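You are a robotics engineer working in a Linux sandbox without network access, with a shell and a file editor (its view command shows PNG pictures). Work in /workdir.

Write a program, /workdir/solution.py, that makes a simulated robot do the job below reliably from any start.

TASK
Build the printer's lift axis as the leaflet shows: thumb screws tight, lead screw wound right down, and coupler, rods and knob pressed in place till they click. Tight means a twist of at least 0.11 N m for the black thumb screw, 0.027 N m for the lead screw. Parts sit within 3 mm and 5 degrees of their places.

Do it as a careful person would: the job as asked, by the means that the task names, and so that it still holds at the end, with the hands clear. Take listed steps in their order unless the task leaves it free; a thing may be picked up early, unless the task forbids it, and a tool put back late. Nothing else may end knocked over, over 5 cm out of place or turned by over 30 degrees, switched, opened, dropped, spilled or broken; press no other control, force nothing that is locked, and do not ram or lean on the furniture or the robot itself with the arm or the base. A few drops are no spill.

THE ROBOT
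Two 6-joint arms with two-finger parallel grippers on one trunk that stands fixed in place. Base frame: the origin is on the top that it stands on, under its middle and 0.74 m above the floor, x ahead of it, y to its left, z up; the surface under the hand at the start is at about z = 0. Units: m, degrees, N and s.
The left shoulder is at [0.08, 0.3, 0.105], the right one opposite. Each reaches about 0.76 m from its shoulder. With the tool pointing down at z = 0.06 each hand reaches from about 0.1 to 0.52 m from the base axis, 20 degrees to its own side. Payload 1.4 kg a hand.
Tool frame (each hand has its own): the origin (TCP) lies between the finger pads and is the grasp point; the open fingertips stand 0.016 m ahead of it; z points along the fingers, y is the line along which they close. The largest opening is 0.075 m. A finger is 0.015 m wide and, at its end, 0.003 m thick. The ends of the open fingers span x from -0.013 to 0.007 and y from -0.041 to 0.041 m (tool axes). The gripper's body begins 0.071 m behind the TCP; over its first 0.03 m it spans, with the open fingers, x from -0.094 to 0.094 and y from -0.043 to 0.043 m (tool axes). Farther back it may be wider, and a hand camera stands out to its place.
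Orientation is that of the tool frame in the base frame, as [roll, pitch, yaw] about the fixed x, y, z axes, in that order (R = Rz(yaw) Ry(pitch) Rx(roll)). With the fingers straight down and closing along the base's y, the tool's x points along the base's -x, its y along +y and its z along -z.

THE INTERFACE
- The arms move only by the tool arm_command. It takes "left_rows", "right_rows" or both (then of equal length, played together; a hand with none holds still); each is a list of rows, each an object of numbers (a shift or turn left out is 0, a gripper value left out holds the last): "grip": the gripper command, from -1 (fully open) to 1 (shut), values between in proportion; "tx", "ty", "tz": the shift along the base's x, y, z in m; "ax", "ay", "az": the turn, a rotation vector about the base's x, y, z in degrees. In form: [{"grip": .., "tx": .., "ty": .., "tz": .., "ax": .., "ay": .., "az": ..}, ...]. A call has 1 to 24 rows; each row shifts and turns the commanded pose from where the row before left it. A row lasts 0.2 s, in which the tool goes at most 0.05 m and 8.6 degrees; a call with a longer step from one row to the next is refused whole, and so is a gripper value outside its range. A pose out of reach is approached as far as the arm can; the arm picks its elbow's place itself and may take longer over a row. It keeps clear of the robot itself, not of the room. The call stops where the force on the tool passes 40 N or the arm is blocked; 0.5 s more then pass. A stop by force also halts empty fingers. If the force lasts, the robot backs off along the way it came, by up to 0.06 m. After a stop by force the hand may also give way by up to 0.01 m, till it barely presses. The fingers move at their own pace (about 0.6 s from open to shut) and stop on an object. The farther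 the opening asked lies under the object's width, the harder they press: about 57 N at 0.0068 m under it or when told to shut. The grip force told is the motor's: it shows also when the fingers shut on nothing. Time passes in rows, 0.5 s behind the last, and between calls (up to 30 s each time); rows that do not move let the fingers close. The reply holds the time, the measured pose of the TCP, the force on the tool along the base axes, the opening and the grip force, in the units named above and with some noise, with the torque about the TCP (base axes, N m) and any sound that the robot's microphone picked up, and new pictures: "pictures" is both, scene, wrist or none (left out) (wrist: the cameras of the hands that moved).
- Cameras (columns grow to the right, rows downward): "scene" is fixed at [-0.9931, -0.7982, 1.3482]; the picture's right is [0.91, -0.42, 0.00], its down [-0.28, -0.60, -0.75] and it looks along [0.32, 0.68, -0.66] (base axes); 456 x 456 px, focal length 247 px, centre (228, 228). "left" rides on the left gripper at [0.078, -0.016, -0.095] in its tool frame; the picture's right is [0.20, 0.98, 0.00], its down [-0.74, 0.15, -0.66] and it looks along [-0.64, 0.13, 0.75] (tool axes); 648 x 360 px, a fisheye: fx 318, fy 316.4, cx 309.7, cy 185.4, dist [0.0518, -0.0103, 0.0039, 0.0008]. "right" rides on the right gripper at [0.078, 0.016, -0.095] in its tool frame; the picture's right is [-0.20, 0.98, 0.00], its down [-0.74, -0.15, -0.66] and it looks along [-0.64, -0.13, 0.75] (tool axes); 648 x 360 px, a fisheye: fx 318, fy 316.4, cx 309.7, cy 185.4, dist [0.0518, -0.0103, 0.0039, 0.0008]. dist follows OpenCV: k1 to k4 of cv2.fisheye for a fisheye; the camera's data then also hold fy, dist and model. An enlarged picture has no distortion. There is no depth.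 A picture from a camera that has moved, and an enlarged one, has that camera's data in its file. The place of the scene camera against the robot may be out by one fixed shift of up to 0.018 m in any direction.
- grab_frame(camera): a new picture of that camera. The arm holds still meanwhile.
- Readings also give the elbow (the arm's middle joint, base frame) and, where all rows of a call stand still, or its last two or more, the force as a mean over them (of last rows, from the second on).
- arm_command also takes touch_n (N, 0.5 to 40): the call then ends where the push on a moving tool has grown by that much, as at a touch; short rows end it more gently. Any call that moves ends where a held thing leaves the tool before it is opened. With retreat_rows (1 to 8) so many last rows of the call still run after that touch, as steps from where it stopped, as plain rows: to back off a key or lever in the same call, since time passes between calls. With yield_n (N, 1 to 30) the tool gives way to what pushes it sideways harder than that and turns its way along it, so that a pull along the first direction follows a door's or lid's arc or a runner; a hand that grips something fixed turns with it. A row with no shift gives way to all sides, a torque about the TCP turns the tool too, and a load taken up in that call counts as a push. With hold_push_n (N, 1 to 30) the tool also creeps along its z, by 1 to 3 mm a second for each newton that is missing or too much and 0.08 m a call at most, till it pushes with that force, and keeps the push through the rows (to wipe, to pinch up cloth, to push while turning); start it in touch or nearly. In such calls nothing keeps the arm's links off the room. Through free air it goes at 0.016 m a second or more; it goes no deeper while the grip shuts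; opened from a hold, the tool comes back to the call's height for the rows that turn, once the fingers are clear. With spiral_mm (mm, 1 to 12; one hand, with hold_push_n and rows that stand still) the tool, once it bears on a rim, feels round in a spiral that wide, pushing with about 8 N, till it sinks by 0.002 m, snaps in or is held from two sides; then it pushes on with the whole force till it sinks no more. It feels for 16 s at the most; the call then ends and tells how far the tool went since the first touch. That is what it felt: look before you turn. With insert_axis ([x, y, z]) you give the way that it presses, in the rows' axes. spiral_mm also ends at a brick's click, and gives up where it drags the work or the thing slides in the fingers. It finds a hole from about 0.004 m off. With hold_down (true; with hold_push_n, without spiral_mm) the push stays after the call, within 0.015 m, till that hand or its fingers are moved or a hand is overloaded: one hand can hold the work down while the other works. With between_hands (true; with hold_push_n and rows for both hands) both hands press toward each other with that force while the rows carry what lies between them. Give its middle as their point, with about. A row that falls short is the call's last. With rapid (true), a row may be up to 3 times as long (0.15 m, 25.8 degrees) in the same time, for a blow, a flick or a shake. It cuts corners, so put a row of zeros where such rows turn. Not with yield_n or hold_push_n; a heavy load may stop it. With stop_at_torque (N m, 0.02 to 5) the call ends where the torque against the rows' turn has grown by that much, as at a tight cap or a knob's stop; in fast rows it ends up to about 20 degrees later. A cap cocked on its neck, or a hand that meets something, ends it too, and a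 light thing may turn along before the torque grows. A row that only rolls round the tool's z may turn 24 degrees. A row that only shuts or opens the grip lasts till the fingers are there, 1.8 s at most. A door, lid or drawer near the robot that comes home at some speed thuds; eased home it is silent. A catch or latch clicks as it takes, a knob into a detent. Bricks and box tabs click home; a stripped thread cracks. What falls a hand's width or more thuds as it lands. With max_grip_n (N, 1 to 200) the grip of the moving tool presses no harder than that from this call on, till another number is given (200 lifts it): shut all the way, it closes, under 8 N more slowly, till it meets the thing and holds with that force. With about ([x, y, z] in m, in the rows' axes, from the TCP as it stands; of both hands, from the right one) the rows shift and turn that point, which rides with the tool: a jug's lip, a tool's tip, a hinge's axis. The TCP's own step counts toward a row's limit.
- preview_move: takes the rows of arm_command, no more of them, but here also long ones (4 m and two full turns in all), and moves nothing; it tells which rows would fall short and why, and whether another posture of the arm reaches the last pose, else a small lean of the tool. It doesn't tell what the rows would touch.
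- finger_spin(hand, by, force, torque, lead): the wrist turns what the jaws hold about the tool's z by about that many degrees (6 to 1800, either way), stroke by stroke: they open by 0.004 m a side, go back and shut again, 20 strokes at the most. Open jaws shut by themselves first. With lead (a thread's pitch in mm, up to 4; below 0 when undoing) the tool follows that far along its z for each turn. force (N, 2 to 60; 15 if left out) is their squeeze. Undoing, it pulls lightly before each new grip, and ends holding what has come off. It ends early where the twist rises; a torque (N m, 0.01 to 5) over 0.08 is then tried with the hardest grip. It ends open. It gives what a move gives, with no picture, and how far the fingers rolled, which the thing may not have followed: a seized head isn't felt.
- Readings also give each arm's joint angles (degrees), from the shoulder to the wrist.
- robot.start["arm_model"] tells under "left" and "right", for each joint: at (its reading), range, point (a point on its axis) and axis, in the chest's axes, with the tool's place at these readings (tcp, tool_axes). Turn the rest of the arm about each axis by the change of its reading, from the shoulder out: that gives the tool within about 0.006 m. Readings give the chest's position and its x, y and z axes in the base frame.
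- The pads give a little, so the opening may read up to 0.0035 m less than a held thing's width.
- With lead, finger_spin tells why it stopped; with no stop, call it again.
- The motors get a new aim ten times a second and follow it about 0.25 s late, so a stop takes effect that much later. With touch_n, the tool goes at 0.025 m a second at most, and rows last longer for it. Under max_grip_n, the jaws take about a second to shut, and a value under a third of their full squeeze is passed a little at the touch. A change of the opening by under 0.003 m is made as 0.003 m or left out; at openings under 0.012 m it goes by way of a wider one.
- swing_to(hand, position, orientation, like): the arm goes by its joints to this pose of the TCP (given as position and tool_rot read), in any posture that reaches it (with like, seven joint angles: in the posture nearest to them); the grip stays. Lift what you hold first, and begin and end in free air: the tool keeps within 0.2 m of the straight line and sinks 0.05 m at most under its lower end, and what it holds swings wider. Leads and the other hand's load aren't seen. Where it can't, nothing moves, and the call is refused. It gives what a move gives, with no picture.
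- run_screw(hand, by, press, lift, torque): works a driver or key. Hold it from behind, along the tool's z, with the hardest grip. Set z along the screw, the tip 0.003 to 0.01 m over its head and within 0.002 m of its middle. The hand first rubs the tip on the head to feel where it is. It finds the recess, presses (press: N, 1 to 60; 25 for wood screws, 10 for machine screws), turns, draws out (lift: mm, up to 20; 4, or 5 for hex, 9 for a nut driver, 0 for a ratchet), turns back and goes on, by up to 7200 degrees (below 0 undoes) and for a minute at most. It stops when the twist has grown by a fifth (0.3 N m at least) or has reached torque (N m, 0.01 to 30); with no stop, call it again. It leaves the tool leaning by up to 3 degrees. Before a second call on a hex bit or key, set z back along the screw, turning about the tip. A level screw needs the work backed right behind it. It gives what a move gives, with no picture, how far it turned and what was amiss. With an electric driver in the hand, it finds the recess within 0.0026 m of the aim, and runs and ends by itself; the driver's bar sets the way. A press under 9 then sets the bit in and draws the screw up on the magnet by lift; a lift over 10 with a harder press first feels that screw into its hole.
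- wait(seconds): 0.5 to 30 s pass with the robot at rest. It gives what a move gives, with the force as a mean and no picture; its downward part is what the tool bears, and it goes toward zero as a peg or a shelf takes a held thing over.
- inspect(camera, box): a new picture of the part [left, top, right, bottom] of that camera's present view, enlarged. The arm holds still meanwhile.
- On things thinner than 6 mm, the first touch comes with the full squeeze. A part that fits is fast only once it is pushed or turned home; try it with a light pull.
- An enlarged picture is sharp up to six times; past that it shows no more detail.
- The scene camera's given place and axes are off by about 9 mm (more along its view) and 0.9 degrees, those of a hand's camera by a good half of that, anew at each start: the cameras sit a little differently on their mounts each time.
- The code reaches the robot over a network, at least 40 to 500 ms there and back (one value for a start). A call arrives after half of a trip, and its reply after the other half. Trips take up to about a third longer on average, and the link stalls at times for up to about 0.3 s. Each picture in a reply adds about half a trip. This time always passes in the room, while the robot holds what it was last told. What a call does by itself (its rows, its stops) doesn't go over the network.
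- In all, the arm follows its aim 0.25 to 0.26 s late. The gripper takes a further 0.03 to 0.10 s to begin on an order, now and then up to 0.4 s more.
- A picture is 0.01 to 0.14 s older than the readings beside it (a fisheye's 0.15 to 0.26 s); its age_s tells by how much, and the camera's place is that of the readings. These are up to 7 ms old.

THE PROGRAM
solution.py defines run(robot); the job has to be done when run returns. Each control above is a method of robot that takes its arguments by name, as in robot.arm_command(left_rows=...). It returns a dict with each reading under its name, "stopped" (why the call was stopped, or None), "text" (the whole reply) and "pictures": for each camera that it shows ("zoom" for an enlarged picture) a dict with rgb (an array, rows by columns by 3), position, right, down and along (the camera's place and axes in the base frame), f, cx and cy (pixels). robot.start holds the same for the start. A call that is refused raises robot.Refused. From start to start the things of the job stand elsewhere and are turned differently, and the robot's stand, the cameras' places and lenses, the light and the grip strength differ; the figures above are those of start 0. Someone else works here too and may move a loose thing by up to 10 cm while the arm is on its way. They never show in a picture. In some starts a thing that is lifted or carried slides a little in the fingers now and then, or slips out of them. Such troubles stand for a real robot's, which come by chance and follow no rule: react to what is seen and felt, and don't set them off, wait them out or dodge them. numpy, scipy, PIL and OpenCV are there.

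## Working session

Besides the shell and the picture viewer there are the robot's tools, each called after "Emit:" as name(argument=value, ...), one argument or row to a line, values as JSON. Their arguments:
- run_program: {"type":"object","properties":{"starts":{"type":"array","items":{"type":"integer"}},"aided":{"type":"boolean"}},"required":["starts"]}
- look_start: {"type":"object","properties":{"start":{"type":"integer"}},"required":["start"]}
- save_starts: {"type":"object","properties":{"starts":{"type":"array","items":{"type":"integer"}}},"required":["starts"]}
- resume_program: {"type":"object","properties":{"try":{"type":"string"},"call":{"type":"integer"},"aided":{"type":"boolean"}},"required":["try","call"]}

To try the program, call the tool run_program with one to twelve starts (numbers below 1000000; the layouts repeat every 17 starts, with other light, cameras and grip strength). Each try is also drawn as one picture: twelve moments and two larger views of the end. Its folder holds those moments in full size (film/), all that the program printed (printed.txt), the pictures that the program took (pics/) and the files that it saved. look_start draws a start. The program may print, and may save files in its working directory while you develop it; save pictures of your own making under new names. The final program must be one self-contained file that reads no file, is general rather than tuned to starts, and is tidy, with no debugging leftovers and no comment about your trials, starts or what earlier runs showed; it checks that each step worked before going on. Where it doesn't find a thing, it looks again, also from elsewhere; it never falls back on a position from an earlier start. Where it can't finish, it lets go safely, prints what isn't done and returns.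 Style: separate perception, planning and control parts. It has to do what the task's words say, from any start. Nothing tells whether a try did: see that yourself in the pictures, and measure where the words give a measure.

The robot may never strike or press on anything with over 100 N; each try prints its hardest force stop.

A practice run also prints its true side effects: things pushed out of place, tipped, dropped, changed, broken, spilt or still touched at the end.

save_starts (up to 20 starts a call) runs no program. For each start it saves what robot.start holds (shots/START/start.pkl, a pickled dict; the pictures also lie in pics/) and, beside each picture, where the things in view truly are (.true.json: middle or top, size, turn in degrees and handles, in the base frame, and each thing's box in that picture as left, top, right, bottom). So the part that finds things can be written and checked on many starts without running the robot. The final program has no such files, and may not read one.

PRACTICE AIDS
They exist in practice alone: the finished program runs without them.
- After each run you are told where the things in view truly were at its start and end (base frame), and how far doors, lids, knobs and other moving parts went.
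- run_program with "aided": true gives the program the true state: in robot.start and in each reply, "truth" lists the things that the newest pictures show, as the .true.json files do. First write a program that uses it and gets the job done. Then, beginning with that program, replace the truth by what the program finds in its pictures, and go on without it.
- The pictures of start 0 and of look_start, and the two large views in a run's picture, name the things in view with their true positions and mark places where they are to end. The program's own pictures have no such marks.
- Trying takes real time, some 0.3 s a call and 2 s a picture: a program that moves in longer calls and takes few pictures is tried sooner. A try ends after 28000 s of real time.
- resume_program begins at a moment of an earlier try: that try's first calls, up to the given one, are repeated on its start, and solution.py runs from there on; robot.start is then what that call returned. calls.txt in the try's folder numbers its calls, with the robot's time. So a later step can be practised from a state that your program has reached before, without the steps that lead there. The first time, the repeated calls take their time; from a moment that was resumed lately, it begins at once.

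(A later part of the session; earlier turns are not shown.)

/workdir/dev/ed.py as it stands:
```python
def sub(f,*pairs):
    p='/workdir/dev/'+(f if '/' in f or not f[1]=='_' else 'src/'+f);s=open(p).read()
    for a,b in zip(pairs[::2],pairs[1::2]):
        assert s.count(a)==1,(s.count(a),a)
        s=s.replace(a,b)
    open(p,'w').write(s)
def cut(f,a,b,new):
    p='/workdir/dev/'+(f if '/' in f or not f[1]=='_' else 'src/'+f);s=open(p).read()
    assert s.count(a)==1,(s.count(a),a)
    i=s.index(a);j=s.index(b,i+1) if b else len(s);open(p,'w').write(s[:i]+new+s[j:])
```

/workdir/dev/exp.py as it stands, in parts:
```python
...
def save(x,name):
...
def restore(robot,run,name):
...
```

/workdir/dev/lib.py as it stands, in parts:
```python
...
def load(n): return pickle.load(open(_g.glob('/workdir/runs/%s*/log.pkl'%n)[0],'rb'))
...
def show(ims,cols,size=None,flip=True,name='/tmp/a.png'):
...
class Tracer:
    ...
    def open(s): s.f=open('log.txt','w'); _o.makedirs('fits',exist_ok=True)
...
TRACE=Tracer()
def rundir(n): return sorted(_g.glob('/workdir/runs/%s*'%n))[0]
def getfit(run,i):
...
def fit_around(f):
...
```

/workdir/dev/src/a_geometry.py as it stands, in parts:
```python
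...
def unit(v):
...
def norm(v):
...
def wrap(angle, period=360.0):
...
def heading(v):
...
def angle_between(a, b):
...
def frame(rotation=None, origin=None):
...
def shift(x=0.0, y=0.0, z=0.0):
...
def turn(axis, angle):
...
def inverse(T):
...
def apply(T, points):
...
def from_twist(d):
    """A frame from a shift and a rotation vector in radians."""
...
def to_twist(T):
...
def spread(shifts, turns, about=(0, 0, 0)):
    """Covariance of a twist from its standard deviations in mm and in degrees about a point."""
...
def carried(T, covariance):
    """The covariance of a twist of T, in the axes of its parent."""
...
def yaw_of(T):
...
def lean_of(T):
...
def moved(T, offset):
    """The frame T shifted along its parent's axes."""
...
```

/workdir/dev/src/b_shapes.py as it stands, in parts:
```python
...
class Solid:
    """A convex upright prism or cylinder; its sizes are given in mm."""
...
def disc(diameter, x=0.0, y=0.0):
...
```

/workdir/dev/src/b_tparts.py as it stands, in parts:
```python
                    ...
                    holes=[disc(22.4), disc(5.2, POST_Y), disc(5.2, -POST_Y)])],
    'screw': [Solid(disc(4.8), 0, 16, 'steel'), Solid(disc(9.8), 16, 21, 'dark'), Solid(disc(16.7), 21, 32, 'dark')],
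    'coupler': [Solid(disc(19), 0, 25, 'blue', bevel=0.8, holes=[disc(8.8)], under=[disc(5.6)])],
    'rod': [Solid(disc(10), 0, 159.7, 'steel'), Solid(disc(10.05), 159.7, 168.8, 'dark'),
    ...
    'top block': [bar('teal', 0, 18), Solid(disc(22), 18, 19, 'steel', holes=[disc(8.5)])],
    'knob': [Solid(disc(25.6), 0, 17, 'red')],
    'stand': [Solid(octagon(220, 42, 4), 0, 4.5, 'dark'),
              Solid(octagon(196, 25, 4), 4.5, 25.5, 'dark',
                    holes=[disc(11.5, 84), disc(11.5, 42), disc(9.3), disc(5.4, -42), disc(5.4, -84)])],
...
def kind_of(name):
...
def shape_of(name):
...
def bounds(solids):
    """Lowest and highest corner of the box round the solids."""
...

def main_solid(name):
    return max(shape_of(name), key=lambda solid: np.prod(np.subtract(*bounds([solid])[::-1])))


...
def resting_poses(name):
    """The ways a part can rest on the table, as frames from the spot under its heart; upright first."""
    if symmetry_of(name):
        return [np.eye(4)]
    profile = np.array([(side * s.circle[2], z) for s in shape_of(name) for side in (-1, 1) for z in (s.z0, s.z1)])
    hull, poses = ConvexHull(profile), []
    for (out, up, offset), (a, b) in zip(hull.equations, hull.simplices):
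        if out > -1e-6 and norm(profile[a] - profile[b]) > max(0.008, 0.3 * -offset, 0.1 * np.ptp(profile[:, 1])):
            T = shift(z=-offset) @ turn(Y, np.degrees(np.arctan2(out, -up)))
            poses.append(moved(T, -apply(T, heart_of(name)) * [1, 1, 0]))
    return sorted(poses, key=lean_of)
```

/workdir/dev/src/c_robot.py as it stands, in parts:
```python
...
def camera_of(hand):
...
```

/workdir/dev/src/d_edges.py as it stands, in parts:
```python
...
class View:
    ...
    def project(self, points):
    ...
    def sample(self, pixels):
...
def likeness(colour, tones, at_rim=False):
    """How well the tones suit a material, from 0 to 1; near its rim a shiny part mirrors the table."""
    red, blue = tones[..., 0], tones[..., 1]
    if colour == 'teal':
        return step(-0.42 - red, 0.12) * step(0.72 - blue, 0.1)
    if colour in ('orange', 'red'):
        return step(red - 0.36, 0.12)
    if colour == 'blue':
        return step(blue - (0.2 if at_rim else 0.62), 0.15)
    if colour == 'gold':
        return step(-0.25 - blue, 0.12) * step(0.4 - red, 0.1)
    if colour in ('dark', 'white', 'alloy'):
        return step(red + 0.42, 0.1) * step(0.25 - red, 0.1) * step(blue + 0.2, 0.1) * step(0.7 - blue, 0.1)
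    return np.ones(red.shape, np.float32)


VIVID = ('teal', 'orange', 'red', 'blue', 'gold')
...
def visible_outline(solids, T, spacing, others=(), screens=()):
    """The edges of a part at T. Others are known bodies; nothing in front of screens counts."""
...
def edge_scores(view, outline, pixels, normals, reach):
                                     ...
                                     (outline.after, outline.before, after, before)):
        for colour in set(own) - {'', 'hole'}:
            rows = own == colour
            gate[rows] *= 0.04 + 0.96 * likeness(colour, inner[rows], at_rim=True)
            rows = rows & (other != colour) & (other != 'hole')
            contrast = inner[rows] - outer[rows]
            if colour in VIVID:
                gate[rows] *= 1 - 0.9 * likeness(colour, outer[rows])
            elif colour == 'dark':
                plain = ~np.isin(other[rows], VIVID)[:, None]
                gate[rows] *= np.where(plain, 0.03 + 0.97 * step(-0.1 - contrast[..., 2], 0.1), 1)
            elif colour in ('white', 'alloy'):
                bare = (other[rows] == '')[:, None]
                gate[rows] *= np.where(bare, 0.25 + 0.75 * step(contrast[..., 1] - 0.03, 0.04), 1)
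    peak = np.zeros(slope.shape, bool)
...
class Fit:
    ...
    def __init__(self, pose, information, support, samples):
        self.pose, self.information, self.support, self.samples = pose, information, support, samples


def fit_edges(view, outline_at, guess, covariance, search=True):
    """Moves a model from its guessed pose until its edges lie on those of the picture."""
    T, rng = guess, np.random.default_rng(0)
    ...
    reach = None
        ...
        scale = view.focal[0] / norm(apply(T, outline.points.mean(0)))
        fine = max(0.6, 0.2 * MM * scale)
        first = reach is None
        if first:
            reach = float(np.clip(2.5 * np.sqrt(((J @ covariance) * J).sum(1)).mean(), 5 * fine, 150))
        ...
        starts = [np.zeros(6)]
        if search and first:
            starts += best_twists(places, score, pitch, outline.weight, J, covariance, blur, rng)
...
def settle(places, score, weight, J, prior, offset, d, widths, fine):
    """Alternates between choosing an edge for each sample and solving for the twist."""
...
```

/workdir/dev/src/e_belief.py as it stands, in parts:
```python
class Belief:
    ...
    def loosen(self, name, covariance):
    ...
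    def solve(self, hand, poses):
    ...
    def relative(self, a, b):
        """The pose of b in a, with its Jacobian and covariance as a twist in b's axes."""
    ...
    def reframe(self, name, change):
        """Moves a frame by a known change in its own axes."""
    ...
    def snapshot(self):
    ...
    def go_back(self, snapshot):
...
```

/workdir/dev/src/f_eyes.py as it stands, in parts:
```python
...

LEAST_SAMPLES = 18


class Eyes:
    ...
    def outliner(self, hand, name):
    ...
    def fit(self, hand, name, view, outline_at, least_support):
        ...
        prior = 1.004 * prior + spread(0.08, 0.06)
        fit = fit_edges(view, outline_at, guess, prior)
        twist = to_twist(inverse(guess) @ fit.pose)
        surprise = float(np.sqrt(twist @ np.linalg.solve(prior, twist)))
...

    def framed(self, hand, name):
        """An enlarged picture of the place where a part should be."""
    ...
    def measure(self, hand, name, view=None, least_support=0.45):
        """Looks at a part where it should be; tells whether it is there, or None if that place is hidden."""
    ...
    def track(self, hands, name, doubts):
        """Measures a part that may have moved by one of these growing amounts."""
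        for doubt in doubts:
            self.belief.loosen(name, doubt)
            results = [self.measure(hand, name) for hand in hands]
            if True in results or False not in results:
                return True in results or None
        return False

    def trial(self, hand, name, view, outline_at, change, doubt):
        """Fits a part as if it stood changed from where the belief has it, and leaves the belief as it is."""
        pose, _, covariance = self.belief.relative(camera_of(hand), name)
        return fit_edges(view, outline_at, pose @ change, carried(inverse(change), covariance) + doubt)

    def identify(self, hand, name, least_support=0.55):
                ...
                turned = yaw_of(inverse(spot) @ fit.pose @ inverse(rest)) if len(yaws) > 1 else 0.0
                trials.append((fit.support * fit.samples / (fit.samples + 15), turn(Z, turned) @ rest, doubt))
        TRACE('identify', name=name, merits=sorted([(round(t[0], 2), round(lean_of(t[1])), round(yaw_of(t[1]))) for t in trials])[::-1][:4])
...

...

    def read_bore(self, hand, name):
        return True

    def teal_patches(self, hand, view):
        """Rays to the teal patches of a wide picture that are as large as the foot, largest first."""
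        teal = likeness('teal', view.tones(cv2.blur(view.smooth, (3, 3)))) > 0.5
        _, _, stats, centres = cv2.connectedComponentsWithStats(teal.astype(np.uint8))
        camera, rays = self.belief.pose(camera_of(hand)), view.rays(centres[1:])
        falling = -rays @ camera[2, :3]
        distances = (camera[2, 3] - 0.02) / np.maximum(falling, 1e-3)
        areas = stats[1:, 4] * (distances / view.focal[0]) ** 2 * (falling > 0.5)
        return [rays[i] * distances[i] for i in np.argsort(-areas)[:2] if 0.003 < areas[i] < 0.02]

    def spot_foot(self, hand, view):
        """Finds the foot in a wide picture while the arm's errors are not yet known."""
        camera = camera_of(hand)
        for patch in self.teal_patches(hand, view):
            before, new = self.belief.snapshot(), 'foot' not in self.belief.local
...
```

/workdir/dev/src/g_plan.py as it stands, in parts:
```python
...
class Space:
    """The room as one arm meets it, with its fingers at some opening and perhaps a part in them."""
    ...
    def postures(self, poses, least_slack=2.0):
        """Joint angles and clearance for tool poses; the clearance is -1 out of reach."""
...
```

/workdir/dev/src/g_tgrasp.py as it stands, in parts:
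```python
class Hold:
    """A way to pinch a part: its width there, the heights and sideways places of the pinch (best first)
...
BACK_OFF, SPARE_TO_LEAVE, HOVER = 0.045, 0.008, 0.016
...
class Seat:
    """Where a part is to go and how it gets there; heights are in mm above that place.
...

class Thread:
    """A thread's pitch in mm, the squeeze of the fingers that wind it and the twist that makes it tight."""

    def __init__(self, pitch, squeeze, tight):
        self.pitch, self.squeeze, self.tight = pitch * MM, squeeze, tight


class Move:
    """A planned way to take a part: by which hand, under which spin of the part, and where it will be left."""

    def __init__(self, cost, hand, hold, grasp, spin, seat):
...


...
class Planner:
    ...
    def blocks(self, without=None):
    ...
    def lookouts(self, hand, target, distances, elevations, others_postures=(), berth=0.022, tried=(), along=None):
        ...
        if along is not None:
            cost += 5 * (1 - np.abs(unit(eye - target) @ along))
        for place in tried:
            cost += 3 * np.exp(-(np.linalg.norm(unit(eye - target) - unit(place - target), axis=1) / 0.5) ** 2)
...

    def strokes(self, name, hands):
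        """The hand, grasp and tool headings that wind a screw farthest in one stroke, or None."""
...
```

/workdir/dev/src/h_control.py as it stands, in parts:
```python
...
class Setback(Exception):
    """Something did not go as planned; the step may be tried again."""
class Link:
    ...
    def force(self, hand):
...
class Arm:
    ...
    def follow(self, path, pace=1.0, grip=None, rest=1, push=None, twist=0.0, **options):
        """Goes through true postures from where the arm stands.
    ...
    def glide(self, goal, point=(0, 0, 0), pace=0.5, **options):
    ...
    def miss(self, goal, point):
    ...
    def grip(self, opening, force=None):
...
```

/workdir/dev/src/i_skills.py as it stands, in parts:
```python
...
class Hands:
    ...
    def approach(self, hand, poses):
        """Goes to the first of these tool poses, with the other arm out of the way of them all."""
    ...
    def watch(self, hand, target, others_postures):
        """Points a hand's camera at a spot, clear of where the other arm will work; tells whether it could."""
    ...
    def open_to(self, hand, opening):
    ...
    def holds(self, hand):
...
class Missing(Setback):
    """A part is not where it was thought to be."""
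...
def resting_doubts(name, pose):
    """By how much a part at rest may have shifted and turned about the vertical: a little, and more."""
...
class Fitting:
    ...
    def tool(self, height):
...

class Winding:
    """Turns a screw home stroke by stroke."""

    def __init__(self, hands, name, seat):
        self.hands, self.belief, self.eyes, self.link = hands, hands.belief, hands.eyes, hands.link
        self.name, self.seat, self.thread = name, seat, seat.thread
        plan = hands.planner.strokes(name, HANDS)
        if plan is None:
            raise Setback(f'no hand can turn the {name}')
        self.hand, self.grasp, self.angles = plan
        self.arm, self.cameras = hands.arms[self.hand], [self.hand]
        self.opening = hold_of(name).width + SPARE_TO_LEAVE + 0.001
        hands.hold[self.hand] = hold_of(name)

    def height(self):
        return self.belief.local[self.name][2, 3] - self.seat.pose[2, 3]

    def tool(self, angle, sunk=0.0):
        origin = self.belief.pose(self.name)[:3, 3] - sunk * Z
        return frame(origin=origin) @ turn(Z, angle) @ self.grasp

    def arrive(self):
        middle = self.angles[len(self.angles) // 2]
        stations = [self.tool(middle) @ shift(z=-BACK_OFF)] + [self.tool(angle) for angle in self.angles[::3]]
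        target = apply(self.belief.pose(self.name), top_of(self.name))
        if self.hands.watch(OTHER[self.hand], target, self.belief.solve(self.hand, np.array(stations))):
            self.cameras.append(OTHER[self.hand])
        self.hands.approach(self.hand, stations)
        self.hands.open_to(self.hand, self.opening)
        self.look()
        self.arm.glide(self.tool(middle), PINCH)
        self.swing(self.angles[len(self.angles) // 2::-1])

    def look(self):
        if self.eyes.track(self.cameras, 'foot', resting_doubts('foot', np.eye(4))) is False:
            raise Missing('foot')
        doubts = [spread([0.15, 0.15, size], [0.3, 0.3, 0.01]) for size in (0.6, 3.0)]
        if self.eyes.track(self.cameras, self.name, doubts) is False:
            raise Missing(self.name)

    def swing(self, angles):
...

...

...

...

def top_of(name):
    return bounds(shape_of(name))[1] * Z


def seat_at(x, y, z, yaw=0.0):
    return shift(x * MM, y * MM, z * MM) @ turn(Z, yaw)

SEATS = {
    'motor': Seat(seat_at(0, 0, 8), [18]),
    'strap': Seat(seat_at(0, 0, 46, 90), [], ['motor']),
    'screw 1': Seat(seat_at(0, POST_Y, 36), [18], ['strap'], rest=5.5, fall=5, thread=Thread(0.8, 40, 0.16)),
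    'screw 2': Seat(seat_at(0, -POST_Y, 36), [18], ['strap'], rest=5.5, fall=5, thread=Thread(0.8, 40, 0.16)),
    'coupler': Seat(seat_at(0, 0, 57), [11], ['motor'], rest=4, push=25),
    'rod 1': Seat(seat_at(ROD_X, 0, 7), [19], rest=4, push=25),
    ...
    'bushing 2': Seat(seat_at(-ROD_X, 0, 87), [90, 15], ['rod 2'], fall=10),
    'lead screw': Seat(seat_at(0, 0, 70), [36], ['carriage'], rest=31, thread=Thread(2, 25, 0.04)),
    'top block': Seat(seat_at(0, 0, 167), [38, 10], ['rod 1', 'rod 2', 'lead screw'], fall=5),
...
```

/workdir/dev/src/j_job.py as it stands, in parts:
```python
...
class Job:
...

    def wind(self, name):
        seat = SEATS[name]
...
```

```bash
cd /workdir; awk '/CHECKPOINT strap/{p=1} p' runs/025_start1/log.txt | grep -v "foot sup" | cut -c1-150 | head -36; echo; dev/lg 025_start4 "CHECKPOINT strap" | cut -c1-150 | head -60
```

```text
[182 318] CHECKPOINT strap 182
[182 318] move name=screw 1 hand=right cost=0.7888 tilt=0.0 pinch=[0.    0.    0.027] relay=False
[185 323] fit#54 right screw 1 sup 0.73 n 67 surprise 1.6  [ 0.6 -0.9  0.  -1.1  0.7 -0. ]
[187 325] fit#55 right screw 1 sup 0.79 n 74 surprise 1.0  [-0.  -0.6 -0.  -0.7  0.2 -0. ]
[191 330] gripped name=screw 1 w=0.0154 miss=[0.3 0.9 0.6]
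[192 331] CHECKPOINT held screw 1 192
[197 342] fit#57 right strap sup 1.00 n 193 surprise 2.3  [-0.4  0.7 -0.5 -0.5  0.  -0.3]
[198 342] fit#58 right screw 1 sup 0.83 n 67 surprise 0.8  [ 0.5 -0.  -0.   0.2  0.2  0. ]
[203 350] enter name=screw 1 attempt=0 miss=0.3716 past=4.3677 F=[0.  1.1 1.3]
[205 353] lowered name=screw 1 height=5.4325 floor=5.5 F=[1.6 1.9 1.9]
[208 356] fit#59 right screw 1 sup 0.65 n 97 surprise 0.7  [ 0.4 -0.2 -0.7  0.1 -0.2 -0. ]
[208 356] seated name=screw 1 seen=True off=[ 0.3 -0.1  4.8  0.1 -0.2 -0. ]
[208 356] truth screw 1 ([0.148, 0.099, 0.058], 109.0, 0, 'est', [0.1464, 0.1021, 0.057], -27.3, 0.3) ([0.179, 0.1, 0.023], -87.0, 0, 'est', [0.1773, 
[208 356] CHECKPOINT in screw 1 208
[215 372] fit#61 left screw 1 sup 0.47 n 90 surprise 1.1  [ 0.1  0.3 -0.7  0.  -0.2 -0. ]
[221 390] stroke name=screw 1 height=3.6748 twist=0.03 F=[-0.9  0.   3.2] miss=[ 1.8  0.3 -0.2]
[229 411] stroke name=screw 1 height=3.1637 twist=0.04 F=[ 0.1 -2.7  1.8] miss=[1.5 0.  0. ]
[237 434] stroke name=screw 1 height=2.6526 twist=0.06 F=[ 0.5 -1.9  2.2] miss=[ 1.6  0.4 -0.7]
[241 436] fit#63 left screw 1 sup 0.47 n 97 surprise 0.8  [ 0.   0.  -0.6  0.2  0.1 -0. ]
[246 455] stroke name=screw 1 height=1.5565 twist=0.05 F=[-1.4 -1.8  2.2] miss=[ 1.3  0.3 -0.6]
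[253 476] stroke name=screw 1 height=1.0454 twist=0.01 F=[-1.5 -0.6  1.2] miss=[ 0.7  0.5 -0.5]
[261 497] stroke name=screw 1 height=0.5343 twist=0.01 F=[-0.2 -1.7  0.4] miss=[ 1.6  0.3 -1. ]
[265 500] fit#65 left screw 1 sup 0.43 n 96 surprise 0.3 BAD [-0.   0.1 -0.1  0.2 -0.  -0. ]
[266 500] fit#66 left screw 1 sup 0.41 n 96 surprise 0.4 BAD [-0.   0.  -0.2  0.2 -0.2 -0. ]
[266 500] CRASH Traceback (most recent call last):
  File "/workdir/dev/exp.py", line 80, in run
    try: f(robot)
         ~^^^^^^^
  File "solution.py", line 7, in run
    steps(x,list(SEATS)[:4])
    ~~~~~^^^^^^^^^^^^^^^^^^^
  File "/workdir/dev/exp.py", line 93, in steps
    if SEATS[n].thread: save(x,'in '+n);x.job.wind(n)
                                        ~~~~~~~~~~^^^
  File "/workdir/dev/src/j_job.py", line 52, in wind
    winding.look()

[191 375] CHECKPOINT strap 191
[191 375] move name=screw 1 hand=right cost=7.4812 tilt=105.0 pinch=[-0.0019  0.      0.0265] relay=[0.187, 0.117, 0.002]
[199 392] gripped name=screw 1 w=0.0154 miss=[-0.  -0.4  0.4]
[214 419] lowered name=screw 1 height=-0.8917 floor=0.0 F=[-0.6  0.1  1.5]
[216 422] move name=screw 1 hand=left cost=4.2133 tilt=44.0 pinch=[-0.0014  0.      0.0284] relay=False
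[226 441] gripped name=screw 1 w=0.0154 miss=[-0.1  0.2 -0.3]
[227 442] CHECKPOINT held screw 1 227
[236 453] fit#69 right screw 1 sup 0.37 n 78 surprise 1.6 BAD [-0.9 -0.2  0.1 -0.   0.4  0. ]
[240 463] enter name=screw 1 attempt=0 miss=0.4881 past=3.4425 F=[0.9 1.  3.1]
[242 466] lowered name=screw 1 height=9.1709 floor=5.5 F=[-0.8  1.   3.2]
[246 469] seated name=screw 1 seen=True off=[ 0.4 -0.2  3.9 -0.4  0.4  0. ]
[246 469] truth screw 1 ([0.257, 0.05, 0.058], 90.0, 0, 'est', [0.2575, 0.0492, 0.0562], -49.4, 0.6) ([0.255, 0.019, 0.023], -4.0, 0, 'est', [0.2549, 
[246 469] CHECKPOINT in screw 1 246
[260 499] stroke name=screw 1 height=3.4408 twist=0.02 F=[-0.1 -2.   1.9] miss=[ 1.6  1.3 -1.2]
[269 523] stroke name=screw 1 height=2.9297 twist=0.02 F=[ 0.7 -2.5  2.3] miss=[ 1.2  1.4 -0.4]
[279 548] stroke name=screw 1 height=2.4186 twist=-0.01 F=[ 0.6 -1.   2.6] miss=[1.3 1.  0.5]
[285 551] fit#79 right screw 1 sup 0.19 n 22 surprise 0.7 BAD [ 0.1 -0.  -0.2  0.1 -0.1 -0. ]
[291 574] stroke name=screw 1 height=1.8399 twist=0.0 F=[-0.1 -0.4  3.2] miss=[1.7 0.9 1.3]
[301 600] stroke name=screw 1 height=1.3288 twist=0.03 F=[-0.2 -1.7  2.3] miss=[2.  1.  0.7]
[311 625] stroke name=screw 1 height=0.8177 twist=0.05 F=[ 0.3 -2.3  2.9] miss=[ 1.3  1.1 -0.1]
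[324 652] stroke name=screw 1 height=0.3413 twist=0.05 F=[-0.2 -1.5  2.1] miss=[1.4 1.  0.1]
[333 676] stroke name=screw 1 height=0.0 twist=0.04 F=[-0.5 -1.2  1.7] miss=[ 2.3  1.4 -0.1]
[343 702] stroke name=screw 1 height=0.0 twist=0.05 F=[ 0.5 -1.8  2.3] miss=[ 2.   1.4 -0.3]
[355 728] stroke name=screw 1 height=-0.2528 twist=0.05 F=[ 0.1 -1.5  2.7] miss=[1.6 1.  0.5]
[364 749]   reply arm_command {} stopped in row 9 (left hand): the held thing left the tool; the commanded pose is now the measured one ['stopped in r
[364 752] stroke name=screw 1 height=-0.2528 twist=0.01 F=[ 0.1 -0.8 -0.3] miss=[-13.8  -7.   -2.2]
[374 778] stroke name=screw 1 height=-0.2528 twist=0.23 F=[-1.  -1.4  3.2] miss=[0.7 1.3 2. ]
[378 787] CHECKPOINT screw 1 378
[378 787] move name=screw 2 hand=right cost=7.6237 tilt=90.0 pinch=[-0.005  0.     0.027] relay=[0.187, 0.117, 0.002]
[388 806] gripped name=screw 2 w=0.0154 miss=[0.1 0.5 0.1]
[403 834] lowered name=screw 2 height=-0.4822 floor=0.0 F=[0.4 1.4 4. ]
[405 837] move name=screw 2 hand=left cost=4.2202 tilt=44.0 pinch=[-0.0014  0.      0.0284] relay=False
[414 854] gripped name=screw 2 w=0.0157 miss=[-0.4  0.1 -1.6]
[415 856] CHECKPOINT held screw 2 415
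[422 869] fit#93 left strap sup 0.44 n 200 surprise 1.2 BAD [-0.2 -0.1 -0.1  0.1 -0.1  0.2]
[423 869] fit#94 right strap sup 0.24 n 216 surprise 1.2 BAD [ 0.1 -0.  -0.  -0.  -0.1 -0.3]
[429 879] enter name=screw 2 attempt=0 miss=0.3944 past=1.3126 F=[-0.7  2.7  5.5]
[434 881] fit#100 right strap sup 0.27 n 201 surprise 2.4 BAD [ 0.2  0.1 -0.2  0.  -0.3 -0.4]
[436 881] fit#102 right screw 2 sup 0.37 n 101 surprise 2.6 BAD [ 0.6  0.5 -0.2 -0.  -0.   0.1]
[444 896] enter name=screw 2 attempt=1 miss=0.7469 past=5.6842 F=[ 0.4 -0.7  0.7]
[446 900] lowered name=screw 2 height=3.7618 floor=5.5 F=[0.1 2.2 3.7]
[450 903] seated name=screw 2 seen=True off=[ 0.1  0.1  4.3 -0.  -0.3 -0. ]
[450 903] truth screw 2 ([0.252, -0.011, 0.058], 59.0, 0, 'est', [0.2524, -0.0099, 0.0564], -64.4, 0.3) ([0.255, 0.02, 0.023], -5.0, 0, 'est', [0.2547
[450 903] CHECKPOINT in screw 2 450
[463 936] stroke name=screw 2 height=3.5056 twist=0.01 F=[-0.4 -1.   2.1] miss=[ 0.9  1.  -1. ]
[473 962] stroke name=screw 2 height=2.9945 twist=0.03 F=[-1.  -2.2  3. ] miss=[1.4 1.1 1.3]
[483 987] stroke name=screw 2 height=2.4834 twist=0.04 F=[ 0.  -0.8  2.3] miss=[ 1.3  1.1 -0.8]
[494 1012] stroke name=screw 2 height=1.2911 twist=0.03 F=[-0.1 -2.   2.5] miss=[-0.1  0.1  1. ]
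[504 1038] stroke name=screw 2 height=0.78 twist=0.11 F=[-0.1 -2.5  1.3] miss=[-1.2 -0.  -1.6]
[512 1061] stroke name=screw 2 height=0.2689 twist=0.04 F=[-1.2 -1.1  0.3] miss=[-1.1 -0.4 -0.7]
[523 1087] stroke name=screw 2 height=0.0 twist=0.08 F=[ 0.7 -2.1  0.5] miss=[1.1 0.2 0.5]
[533 1113] stroke name=screw 2 height=0.0 twist=0.12 F=[-0.4 -2.7  0.6] miss=[ 1.9  0.4 -0.5]
[542 1137] stroke name=screw 2 height=0.0 twist=0.1 F=[ 0.9 -1.6  1.1] miss=[-0.4 -0.2  0.5]
[554 1164] stroke name=screw 2 height=-0.8988 twist=0.28 F=[-1.1 -2.1  2.3] miss=[-4.9 -0.9 -1. ]
[558 1173] CHECKPOINT screw 2 558
```

```bash
cd /workdir/dev; python3 fv.py 025_start3 4 380 69 70 73 74; cp /tmp/a.png /tmp/b.png; python3 fv.py 025_start4 4 380 93 94 100 102;  python3 -c "
import cv2,numpy as np
a=cv2.imread('/tmp/a.png');b=cv2.imread('/tmp/b.png');cv2.imwrite('/tmp/a.png',np.vstack([b,a]))"; cat > t.py <<'E'
from exp import *
x,_=pickle.load(open(rundir('025_start3')+'/in screw 1.ck','rb'))
w=Winding(x.hands,'screw 1',SEATS['screw 1']);print(w.hand,w.angles,lean_of(w.grasp))
for a in w.angles[::4]: print(a,x.belief.solve(w.hand,w.tool(a)).round(),x.belief.solve(w.hand,w.tool(a)@shift(z=-BACK_OFF)).round())
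E
python3 t.py
```

```text
left [-310. -320. -330. -340. -350. -360. -370. -380. -390. -400. -410. -420. -430. -440. -450. -460. -470. -480. -490. -500. -510. -520. -530. -540.] 180.0
-310.0 [ -55.   30.   78.   72.    1. -105.] [ -55.   30.   68.   83.    1. -105.]
-350.0 [-55.  38.  67.  76.   1. -65.] [-55.  39.  54.  88.   1. -65.]
-390.0 [-58.  44.  56.  81.   1. -28.] [-58.  47.  40.  94.   1. -28.]
-430.0 [-62.  46.  53.  82.   1.   8.] [-62.  50.  35.  96.   1.   8.]
-470.0 [-65.  41.  60.  79.   1.  45.] [-65.  44.  46.  91.   1.  45.]
-510.0 [-67.  34.  72.  74.   1.  83.] [-67.  35.  60.  85.   1.  83.]
```

View /tmp/a.png

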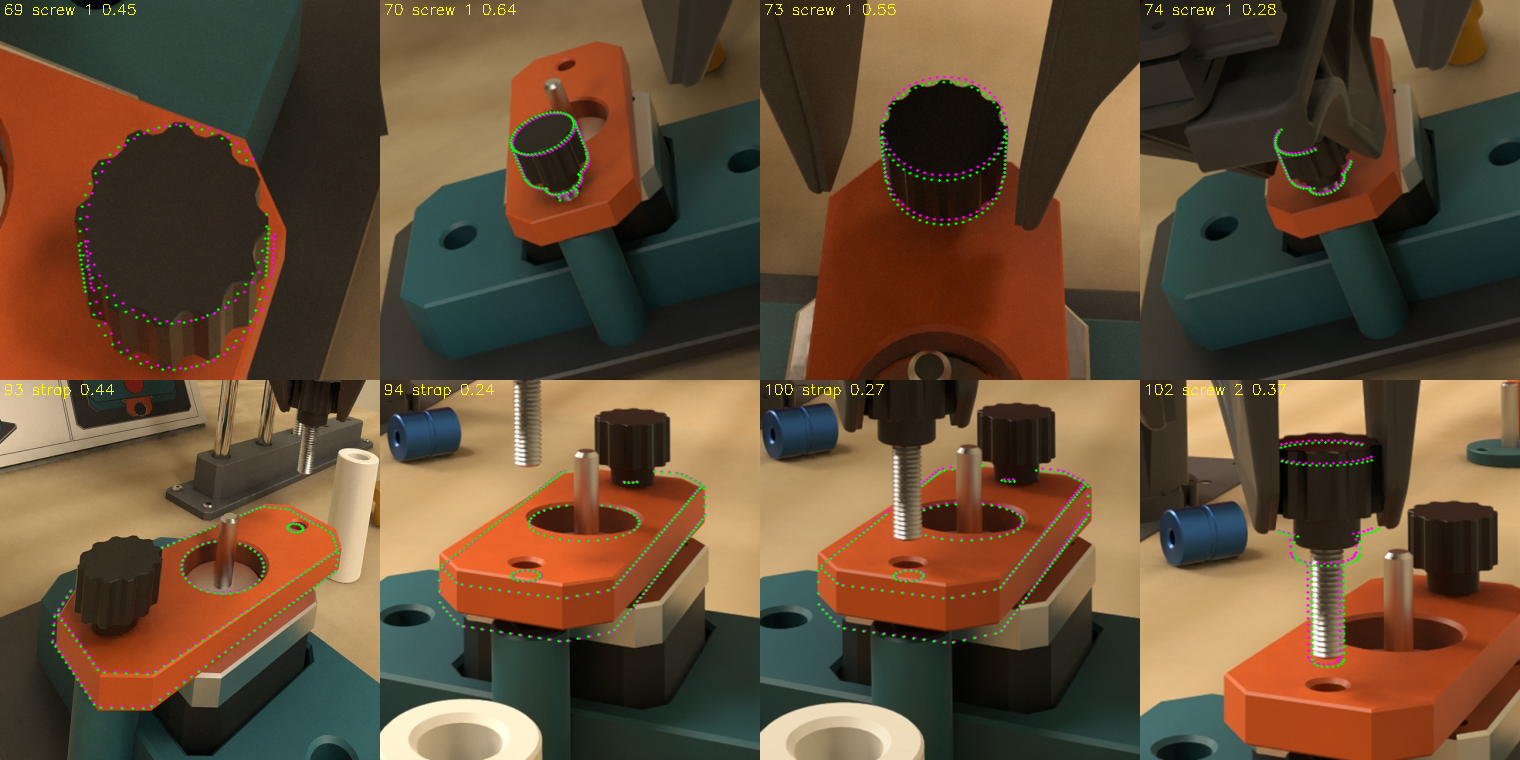

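```bash
cd /workdir/dev; cat > t.py <<'E'
from exp import *
import re
ims=[]
for s in(11,3,1,4):
    run='025_start%d'%s;idx=[int(m) for m in re.findall(r'fit#(\d+) \w+ coupler',open(rundir(run)+'/log.txt').read())]
    f=getfit(run,idx[-1]);v=f['view'];T=f['pose'];eye=inverse(T)[:3,3];z=0.025*(eye[2]>0)
    print(s,idx,'end',z,'angle',angle_between(eye-[0,0,z],Z*np.sign(eye[2])),f['sup'],norm(eye))
    g=np.linspace(-0.011,0.011,300);P=np.stack(np.broadcast_arrays(g[None],g[:,None],z),-1)
    ims+=[cv2.resize(v.rgb,(300,300)),np.clip(v.sample(v.project(apply(T,P)))*1.8,0,255).astype(np.uint8)]
show(ims,4)
E
python3 t.py
```

```text
11 [19, 20] end 0.025 angle 80.03637452123955 0.8309859154929577 0.15307271254274157
3 [21, 22] end 0.025 angle 23.63806951408179 0.9473089951072639 0.16120252939006802
1 [24, 25] end 0.0 angle 19.85581621549426 0.8431372549019608 0.1391417212569371
4 [21, 22] end 0.0 angle 32.62199541686657 0.8482947863582908 0.1785071453116229
```

View /tmp/a.png

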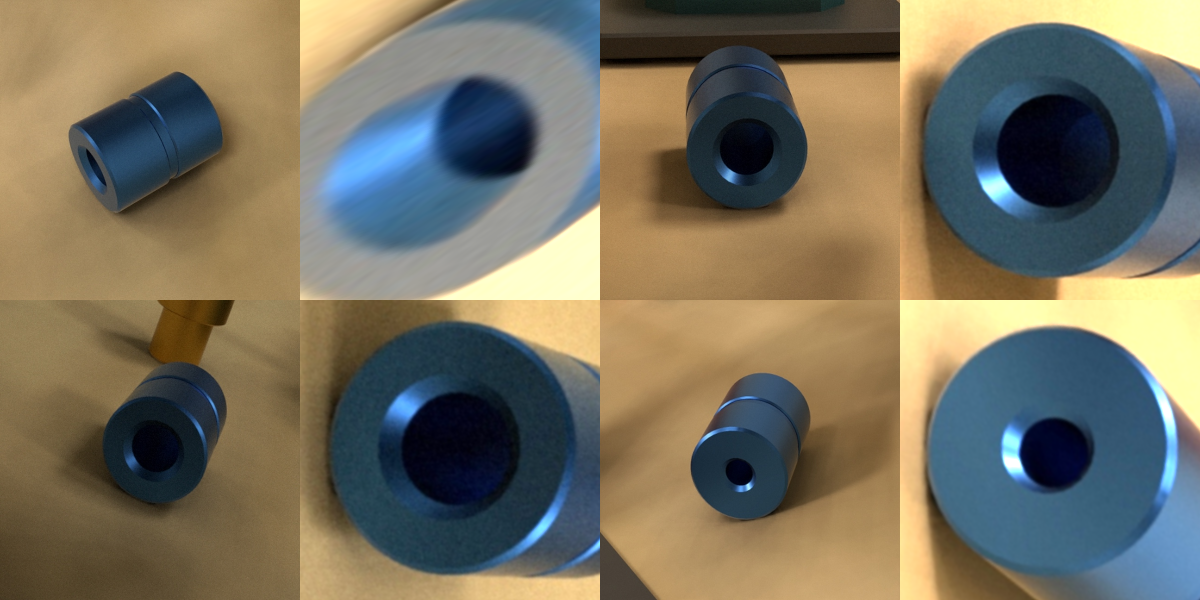

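```bash
cd /workdir/dev; cat > /tmp/e.py <<'E'
import sys;sys.path.insert(0,'/workdir/dev')
from ed import *
cut('f_eyes.py',"    def read_bore(","    def teal_patches",'''    def read_bore(self, hand, name):
        """Turns the coupler in the belief so that its wide bore is its upper end; tells whether it could be seen."""
        pose, length = self.belief.relative(camera_of(hand), name)[0], top_of(name)[2]
        eye = inverse(pose)[:3, 3]
        face = pose @ shift(z=length * (eye[2] > 0)) @ turn(Z, heading(eye))
        view = self.framed(hand, name)
        if view is None or abs(unit(inverse(face)[:3, 3])[2]) < 0.3:
            return False
        width = bore_width(view, face)
        TRACE('bore', width=width * 1e3, angle=angle_between(inverse(face)[:3, 3], Z))
        if not 0.0008 < abs(width - 0.0076) < 0.0045:
            return False
        if (width > 0.0076) != (eye[2] > 0):
            self.belief.reframe(name, shift(z=length) @ turn(Y, 180))
        return True

''')
sub('f_eyes.py','''LEAST_SAMPLES = 18
''','''def bore_width(view, face):
    """The width, along the face's y, of what does not look like the flat end round a bore."""
    span = np.arange(-8, 8.01, 0.2) * MM
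    points = np.stack(np.broadcast_arrays(span[None], span[:, None], 0.0), -1)
    light, radius = np.log(view.sample(view.project(apply(face, points))) + 12), np.linalg.norm(points, axis=-1)
    flat = np.median(light[(radius > 0.006) & (radius < 0.008) & (np.abs(points[..., 0]) < 0.004)], 0)
    odd = (np.linalg.norm(cv2.blur(light, (3, 3)) - flat, axis=-1) > 0.33) & (radius < 0.0062)
    return (odd.sum(1) > 6).sum() * 0.2 * MM


LEAST_SAMPLES = 18
''',
"""        for doubt in doubts:
            self.belief.loosen(name, doubt)
            results = [self.measure(hand, name) for hand in hands]
            if True in results or False not in results:
                return True in results or None
        return False
""","""        self.belief.loosen(name, doubts[0])
        results = [self.measure(hand, name) for hand in hands]
        if True in results or False not in results:
            return True in results or None
        return any(self.hunt(hands, name, doubt) for doubt in doubts[1:])

    def hunt(self, hands, name, doubt):
        \"\"\"Fits a part from many poses within a doubt, in all the cameras, and keeps the best.\"\"\"
        before = self.belief.snapshot()
        self.belief.loosen(name, doubt)
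        views = [(hand, self.framed(hand, name), self.outliner(hand, name)) for hand in hands]
        views = [view for view in views if view[1]]
        self.belief.go_back(before)
        sizes, axes = np.linalg.eigh(doubt)
        draws = np.random.default_rng(0).standard_normal((30, 6)) * np.linspace(0, 1.3, 30)[:, None] ** 0.5
        trials = []
        for draw, (hand, view, outline_at) in zip(draws, itertools.cycle(views)):
            pose = self.belief.relative(camera_of(hand), name)[0]
            fit = self.trial(hand, name, view, outline_at, from_twist(axes @ (np.sqrt(np.abs(sizes)) * draw)), doubt / 4)
            trials.append((fit.merit(), inverse(pose) @ fit.pose, hand))
        for merit, change, first in sorted(trials, key=lambda trial: -trial[0])[:3]:
            TRACE('hunt', name=name, merit=merit, change=(to_twist(change) * [1e3, 1e3, 1e3, 57.3, 57.3, 57.3]).round(1))
            before = self.belief.snapshot()
            self.belief.reframe(name, change)
            self.belief.loosen(name, doubt / 4)
            results = [self.measure(hand, name, view, 0.5) for hand, view, _ in sorted(views, key=lambda view: view[0] != first)]
            if merit > 0.5 and True in results and (False not in results or merit > 0.65):
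                return True
            self.belief.go_back(before)
        return False
""",
"trials.append((fit.support * fit.samples / (fit.samples + 15), turn(Z, turned) @ rest, doubt))","trials.append((fit.merit() - 0.06 * (lean_of(rest) > 150), turn(Z, turned) @ rest, doubt))",
"        fit = fit_edges(view, outline_at, guess, prior)\n","        fit = fit_edges(view, outline_at, guess, prior, roughness_of(name))\n",
"carried(inverse(change), covariance) + doubt)","carried(inverse(change), covariance) + doubt, roughness_of(name))")
sub('d_edges.py',"""self.samples = pose, information, support, samples
""","""self.samples = pose, information, support, samples

    def merit(self):
        return self.support * self.samples / (self.samples + 15)
""","def fit_edges(view, outline_at, guess, covariance, search=True):","def fit_edges(view, outline_at, guess, covariance, roughness=0.2 * MM):",
"max(0.6, 0.2 * MM * scale)","max(0.6, roughness * scale)","if search and first:","if first:",
"if colour in ('dark', 'white', 'alloy'):","if colour in ('dark', 'slate', 'white', 'alloy'):",
"""            elif colour == 'dark':
                plain = ~np.isin(other[rows], VIVID)[:, None]""","""            elif colour in ('dark', 'slate'):
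                plain = ~np.isin(other[rows], (*VIVID, 'dark'))[:, None]""")
sub('b_tparts.py',"0, 4.5, 'dark'),","0, 4.5, 'slate'),","4.5, 25.5, 'dark',","4.5, 25.5, 'slate',",
"[Solid(disc(25.6), 0, 17, 'red')]","[Solid(disc(25.2), 0, 17, 'red', under=[disc(9)])]","Solid(disc(16.7), 21, 32, 'dark')","Solid(disc(16.4), 21, 32, 'dark')",
"holes=[disc(8.8)], under=[disc(5.6)])","holes=[disc(8.8)], under=[disc(5.6)])",
"""def main_solid(name):""",'''def roughness_of(name):
    """How far a part's outline strays from its model; knurled ones stray more."""
    return (0.4 if kind_of(name) in ('screw', 'knob') else 0.2) * MM


def top_of(name):
    return bounds(shape_of(name))[1] * Z


def main_solid(name):''',
"    return sorted(poses, key=lean_of)","    return [T for T in sorted(poses, key=lean_of) if lean_of(T) < 150 or kind_of(name) != 'sleeve']")
sub('i_skills.py','''def top_of(name):
    return bounds(shape_of(name))[1] * Z


''','')
sub('g_tgrasp.py',"""            cost += 5 * (1 - np.abs(unit(eye - target) @ along))
""","""            aligned = np.abs(unit(eye - target) @ along)
            q, eye, cost = q[aligned > 0.33], eye[aligned > 0.33], (cost + 5 * (1 - aligned))[aligned > 0.33]
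""")
E
python3 /tmp/e.py; cat > t.py <<'E'
from exp import *
import re
for s in(11,3,1,4):
    run='025_start%d'%s;idx=[int(m) for m in re.findall(r'fit#(\d+) \w+ coupler',open(rundir(run)+'/log.txt').read())]
    f=getfit(run,idx[-1]);v=f['view'];T=f['pose'];eye=inverse(T)[:3,3]
    print(s,bore_width(v,T@shift(z=0.025*(eye[2]>0))@turn(Z,heading(eye))))
for run,i in(('025_start3',69),('025_start3',70),('025_start3',73),('025_start3',63),('025_start3',64),('025_start11',51),('025_start11',52),('025_start1',65),('024_start3',19),('024_start10',23)):
    f=getfit(run,i);v=f['view'];ar=fit_around(f);sp=np.clip(norm(np.subtract(*bounds(shape_of(f['name'])))) / 45, 0.001, 0.0035)
    fit=fit_edges(v,lambda T:visible_outline(shape_of(f['name']),T,sp,*ar),f['guess'],f['prior'],roughness_of(f['name']));print(f['name'],round(f['sup'],2),round(fit.support,2),fit.samples,(to_twist(inverse(f['pose'])@fit.pose)*1e3)[:3].round(1))
E
python3 t.py
```

```text
11 0.0102
3 0.0102
1 0.01
4 0.006600000000000001
screw 1 0.45 0.74 91 [-0.1  0.   0.2]
screw 1 0.64 0.84 109 [0.  0.  0.2]
screw 1 0.55 0.72 96 [-0.  -0.1  0. ]
screw 1 0.8 0.95 72 [-0.1  0.   0.3]
screw 1 0.47 0.9 69 [-0.5 -0.   0.8]
screw 1 0.78 0.98 95 [0.2 0.  0.1]
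screw 1 0.75 0.98 95 [0.1 0.1 0.6]
screw 1 0.43 0.58 95 [ 0.  -0.1  0.2]
knob 0.72 0.98 145 [-0.1 -0.2  0.2]
knob 0.7 0.95 145 [-0.1 -0.1  0.1]
```

```bash
cd /workdir/dev; cat > /tmp/e.py <<'E'
import sys;sys.path.insert(0,'/workdir/dev')
from ed import *
sub('f_eyes.py',"if not 0.0008 < abs(width - 0.0076) < 0.0045:","if not 0.0007 < abs(width - 0.0082) < 0.004:","if (width > 0.0076)","if (width > 0.0082)")
cut('g_tgrasp.py',"class Thread:","class Move:",'''class Thread:
    """A thread's pitch in mm, how it is held and squeezed (N) for winding, and the twist (N m) that it is given.

    The fingers follow the sinking screw over its last so many mm."""

    def __init__(self, pitch, hold, squeeze, twist, follow=0):
        self.pitch, self.hold, self.squeeze, self.twist, self.follow = pitch * MM, hold, squeeze, twist, follow * MM


''')
cut('g_tgrasp.py',"    def strokes(",None,'''    def strokes(self, name, seat):
        """The hand, grasp and tool headings that wind a screw farthest in one stroke, and the heading to come by; or None."""
        hold, best = seat.thread.hold, (0.0, None)
        axis = frame(origin=(self.belief.pose(seat.parent) @ seat.pose)[:3, 3])
        grasps, costs = hold.grasps(0.0)
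        angles = np.arange(0, -360, -10.0)
        poses = axis @ np.array([turn(Z, angle) for angle in angles]) @ grasps[:, None]
        raised = moved(poses, seat.thread.follow * Z)
        for hand in HANDS:
            space = Space(self.belief, hand, self.blocks(name), hold.width + hold.spare)
            q, gap = space.postures(poses, 4)
            free = (gap > 0.0015) & (space.postures(raised, 4)[1] > 0.0015)
            doors = np.all([space.postures(raised @ shift(z=-back), 2)[1] > 0.0015 for back in (0.015, 0.03, BACK_OFF)], 0)
            onward = free & np.roll(free, -1, 1) & (np.abs(np.roll(q, -1, 1) - q).max(2) < 25)
            for grasp, cost, row, door in zip(grasps, costs, onward, doors):
                lengths = [np.r_[np.roll(row, -first), False].argmin() for first in range(len(row))]
                first = int(np.argmax(lengths))
                steps = np.arange(lengths[first] + 1)
                ways_in = steps[np.roll(door, -first)[steps]]
                merit = lengths[first] / (1 + 0.1 * cost + (180 - lean_of(grasp)) / 100)
                if lengths[first] > 2 and len(ways_in) and merit > best[0]:
                    headings = angles[first] - 10 * steps
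                    best = (merit, (hand, grasp, headings, headings[ways_in[len(ways_in) // 3]]))
        return best[1]
''')
cut('i_skills.py',"class Winding:","def seat_at",'''class Winding:
    """Turns a screw home stroke by stroke."""

    def __init__(self, hands, name, seat):
        self.hands, self.belief, self.eyes, self.link = hands, hands.belief, hands.eyes, hands.link
        self.name, self.seat, self.thread = name, seat, seat.thread
        plan = hands.planner.strokes(name, seat)
        if plan is None:
            raise Setback(f'no hand can turn the {name}')
        self.hand, self.grasp, self.angles, self.door = plan
        self.arm, self.cameras = hands.arms[self.hand], [self.hand]
        self.opening = self.thread.hold.width + self.thread.hold.spare
        hands.hold[self.hand] = self.thread.hold

    def height(self):
        return self.belief.local[self.name][2, 3] - self.seat.pose[2, 3]

    def tool(self, angle, sunk=0.0):
        above = max(0.0, self.height() - self.thread.follow) + sunk
        pinch = apply(self.grasp, PINCH)[2] * Z
        return frame(origin=apply(self.belief.pose(self.name), pinch - above * Z) - pinch) @ turn(Z, angle) @ self.grasp

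    def angle(self):
        middle = self.angles.mean()
        return middle + wrap(yaw_of(self.arm.pose() @ inverse(self.grasp)) - middle)

    def arrive(self):
        stations = [self.tool(self.door) @ shift(z=-BACK_OFF)] + [self.tool(angle) for angle in self.angles[::3]]
        target = apply(self.tool(self.door), PINCH)
        if self.hands.watch(OTHER[self.hand], target, self.belief.solve(self.hand, np.array(stations))):
            self.cameras.append(OTHER[self.hand])
        self.hands.approach(self.hand, stations)
        self.hands.open_to(self.hand, self.opening)
        self.look()
        self.arm.glide(self.tool(self.door), PINCH)

    def look(self):
        if self.eyes.track(self.cameras, 'foot', resting_doubts('foot', np.eye(4))) is False:
            raise Missing('foot')
        doubts = [spread([0.15, 0.15, size], [0.2, 0.2, 0.01]) for size in (0.6, 4.0)]
        if self.eyes.track(self.cameras, self.name, doubts) is False:
            raise Missing(self.name)

    def arc(self, end):
        start = self.angle()
        return np.linspace(start, end, 2 + int(abs(end - start) / 10))[1:]

    def swing(self, end):
        self.arm.follow(self.arm.postures([self.tool(angle) for angle in self.arc(end)]))

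    def stroke(self, limit):
        """Takes a new grip and turns till the stroke ends or the twist reaches a limit; gives the angle and whether it did."""
        self.arm.settle(self.tool(self.angles[0]), PINCH, 0.0008, 3)
        self.arm.grip(0.0, self.thread.squeeze)
        if not self.hands.holds(self.hand):
            self.arm.grip(self.opening, 200)
            raise Missing(self.name)
        start, angles = self.angle(), self.arc(self.angles[-1])
        sinks = np.minimum(self.thread.pitch * (start - angles) / 360, max(0.0, self.height() + 0.001))
        reply = self.arm.follow(self.arm.postures([self.tool(*aim) for aim in zip(angles, sinks)]), 0.9, push=1.5, stop_at_torque=limit)
        turned = start - self.angle()
        self.belief.reframe(self.name, shift(z=-min(sinks[-1], self.thread.pitch * turned / 360)))
        TRACE('stroke', name=self.name, height=self.height() * 1e3, turned=turned, twist=self.link.readings[self.hand + '_moment'][2], F=self.link.force(self.hand), miss=(self.arm.miss(self.tool(self.angle()), PINCH) * 1e3).round(1))
        self.arm.glide(self.tool(self.angle() + 2), PINCH, push=0.0, rest=0)
        self.arm.grip(self.opening, 200)
        return turned, bool(reply['stopped'])

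    def leave(self):
        self.swing(self.door)
        self.arm.glide(self.arm.pose() @ shift(z=-BACK_OFF))


''')
sub('i_skills.py',"""    'screw 1': Seat(seat_at(0, POST_Y, 36), [18], ['strap'], rest=5.5, fall=5, thread=Thread(0.8, 40, 0.16)),
    'screw 2': Seat(seat_at(0, -POST_Y, 36), [18], ['strap'], rest=5.5, fall=5, thread=Thread(0.8, 40, 0.16)),
""","""    'screw 1': Seat(seat_at(0, POST_Y, 36), [18], ['strap'], rest=5.5, fall=5, thread=THUMB_THREAD),
    'screw 2': Seat(seat_at(0, -POST_Y, 36), [18], ['strap'], rest=5.5, fall=5, thread=THUMB_THREAD),
""","thread=Thread(2, 25, 0.04)","thread=LEAD_THREAD","""SEATS = {
""","""THUMB_THREAD = Thread(0.8, Hold(17, (27,), spare=9), squeeze=45, twist=0.16, follow=6)
LEAD_THREAD = Thread(2, Hold(8, (128, 120, 110, 100, 90, 75), spare=10), squeeze=25, twist=0.04)
SEATS = {
""")
cut('j_job.py',"    def wind(",None,'''    def wind(self, name, limit, strokes=40):
        winding = Winding(self.hands, name, SEATS[name])
        winding.arrive()
        stops = 0
        for count in range(strokes):
            winding.swing(winding.angles[0])
            if count % 3 == 2:
                winding.look()
            turned, stopped = winding.stroke(limit)
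            stops = stops + 1 if stopped else 0
            if stops == 3:
                break
        winding.leave()
''')
sub('exp.py',"""        if SEATS[n].thread: save(x,'in '+n);x.job.wind(n)
""","")
E
python3 /tmp/e.py; grep -n CHECK ../runs/025_start{1,3,11}/log.txt | cut -c1-100 | grep -E "strap|screw"; cat > /workdir/solution.py <<'E'
import sys; sys.path.insert(0,'/workdir/dev')
from exp import *
@guarded
def run(robot):
    x=restore(robot,'025_start3','in screw 1');TRACE.quiet=('settle',)
    steps(x,['screw 2'])
    x.job.wind('screw 1',0.07,16);save(x,'snug');x.job.wind('screw 2',0.15,16);x.job.wind('screw 1',0.15,6);save(x,'tight')
    steps(x,['coupler','rod 1','rod 2'])
E
```

```text
../runs/025_start1/log.txt:79:[165 293] CHECKPOINT held strap 165
../runs/025_start1/log.txt:87:[182 318] CHECKPOINT strap 182
../runs/025_start1/log.txt:92:[192 331] CHECKPOINT held screw 1 192
../runs/025_start1/log.txt:101:[208 356] CHECKPOINT in screw 1 208
../runs/025_start3/log.txt:78:[157 245] CHECKPOINT held strap 157
../runs/025_start3/log.txt:90:[179 268] CHECKPOINT strap 179
../runs/025_start3/log.txt:95:[192 291] CHECKPOINT held screw 1 192
../runs/025_start3/log.txt:108:[212 313] CHECKPOINT in screw 1 212
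../runs/025_start11/log.txt:73:[158 246] CHECKPOINT held strap 158
../runs/025_start11/log.txt:81:[179 278] CHECKPOINT strap 179
../runs/025_start11/log.txt:86:[194 301] CHECKPOINT held screw 1 194
```

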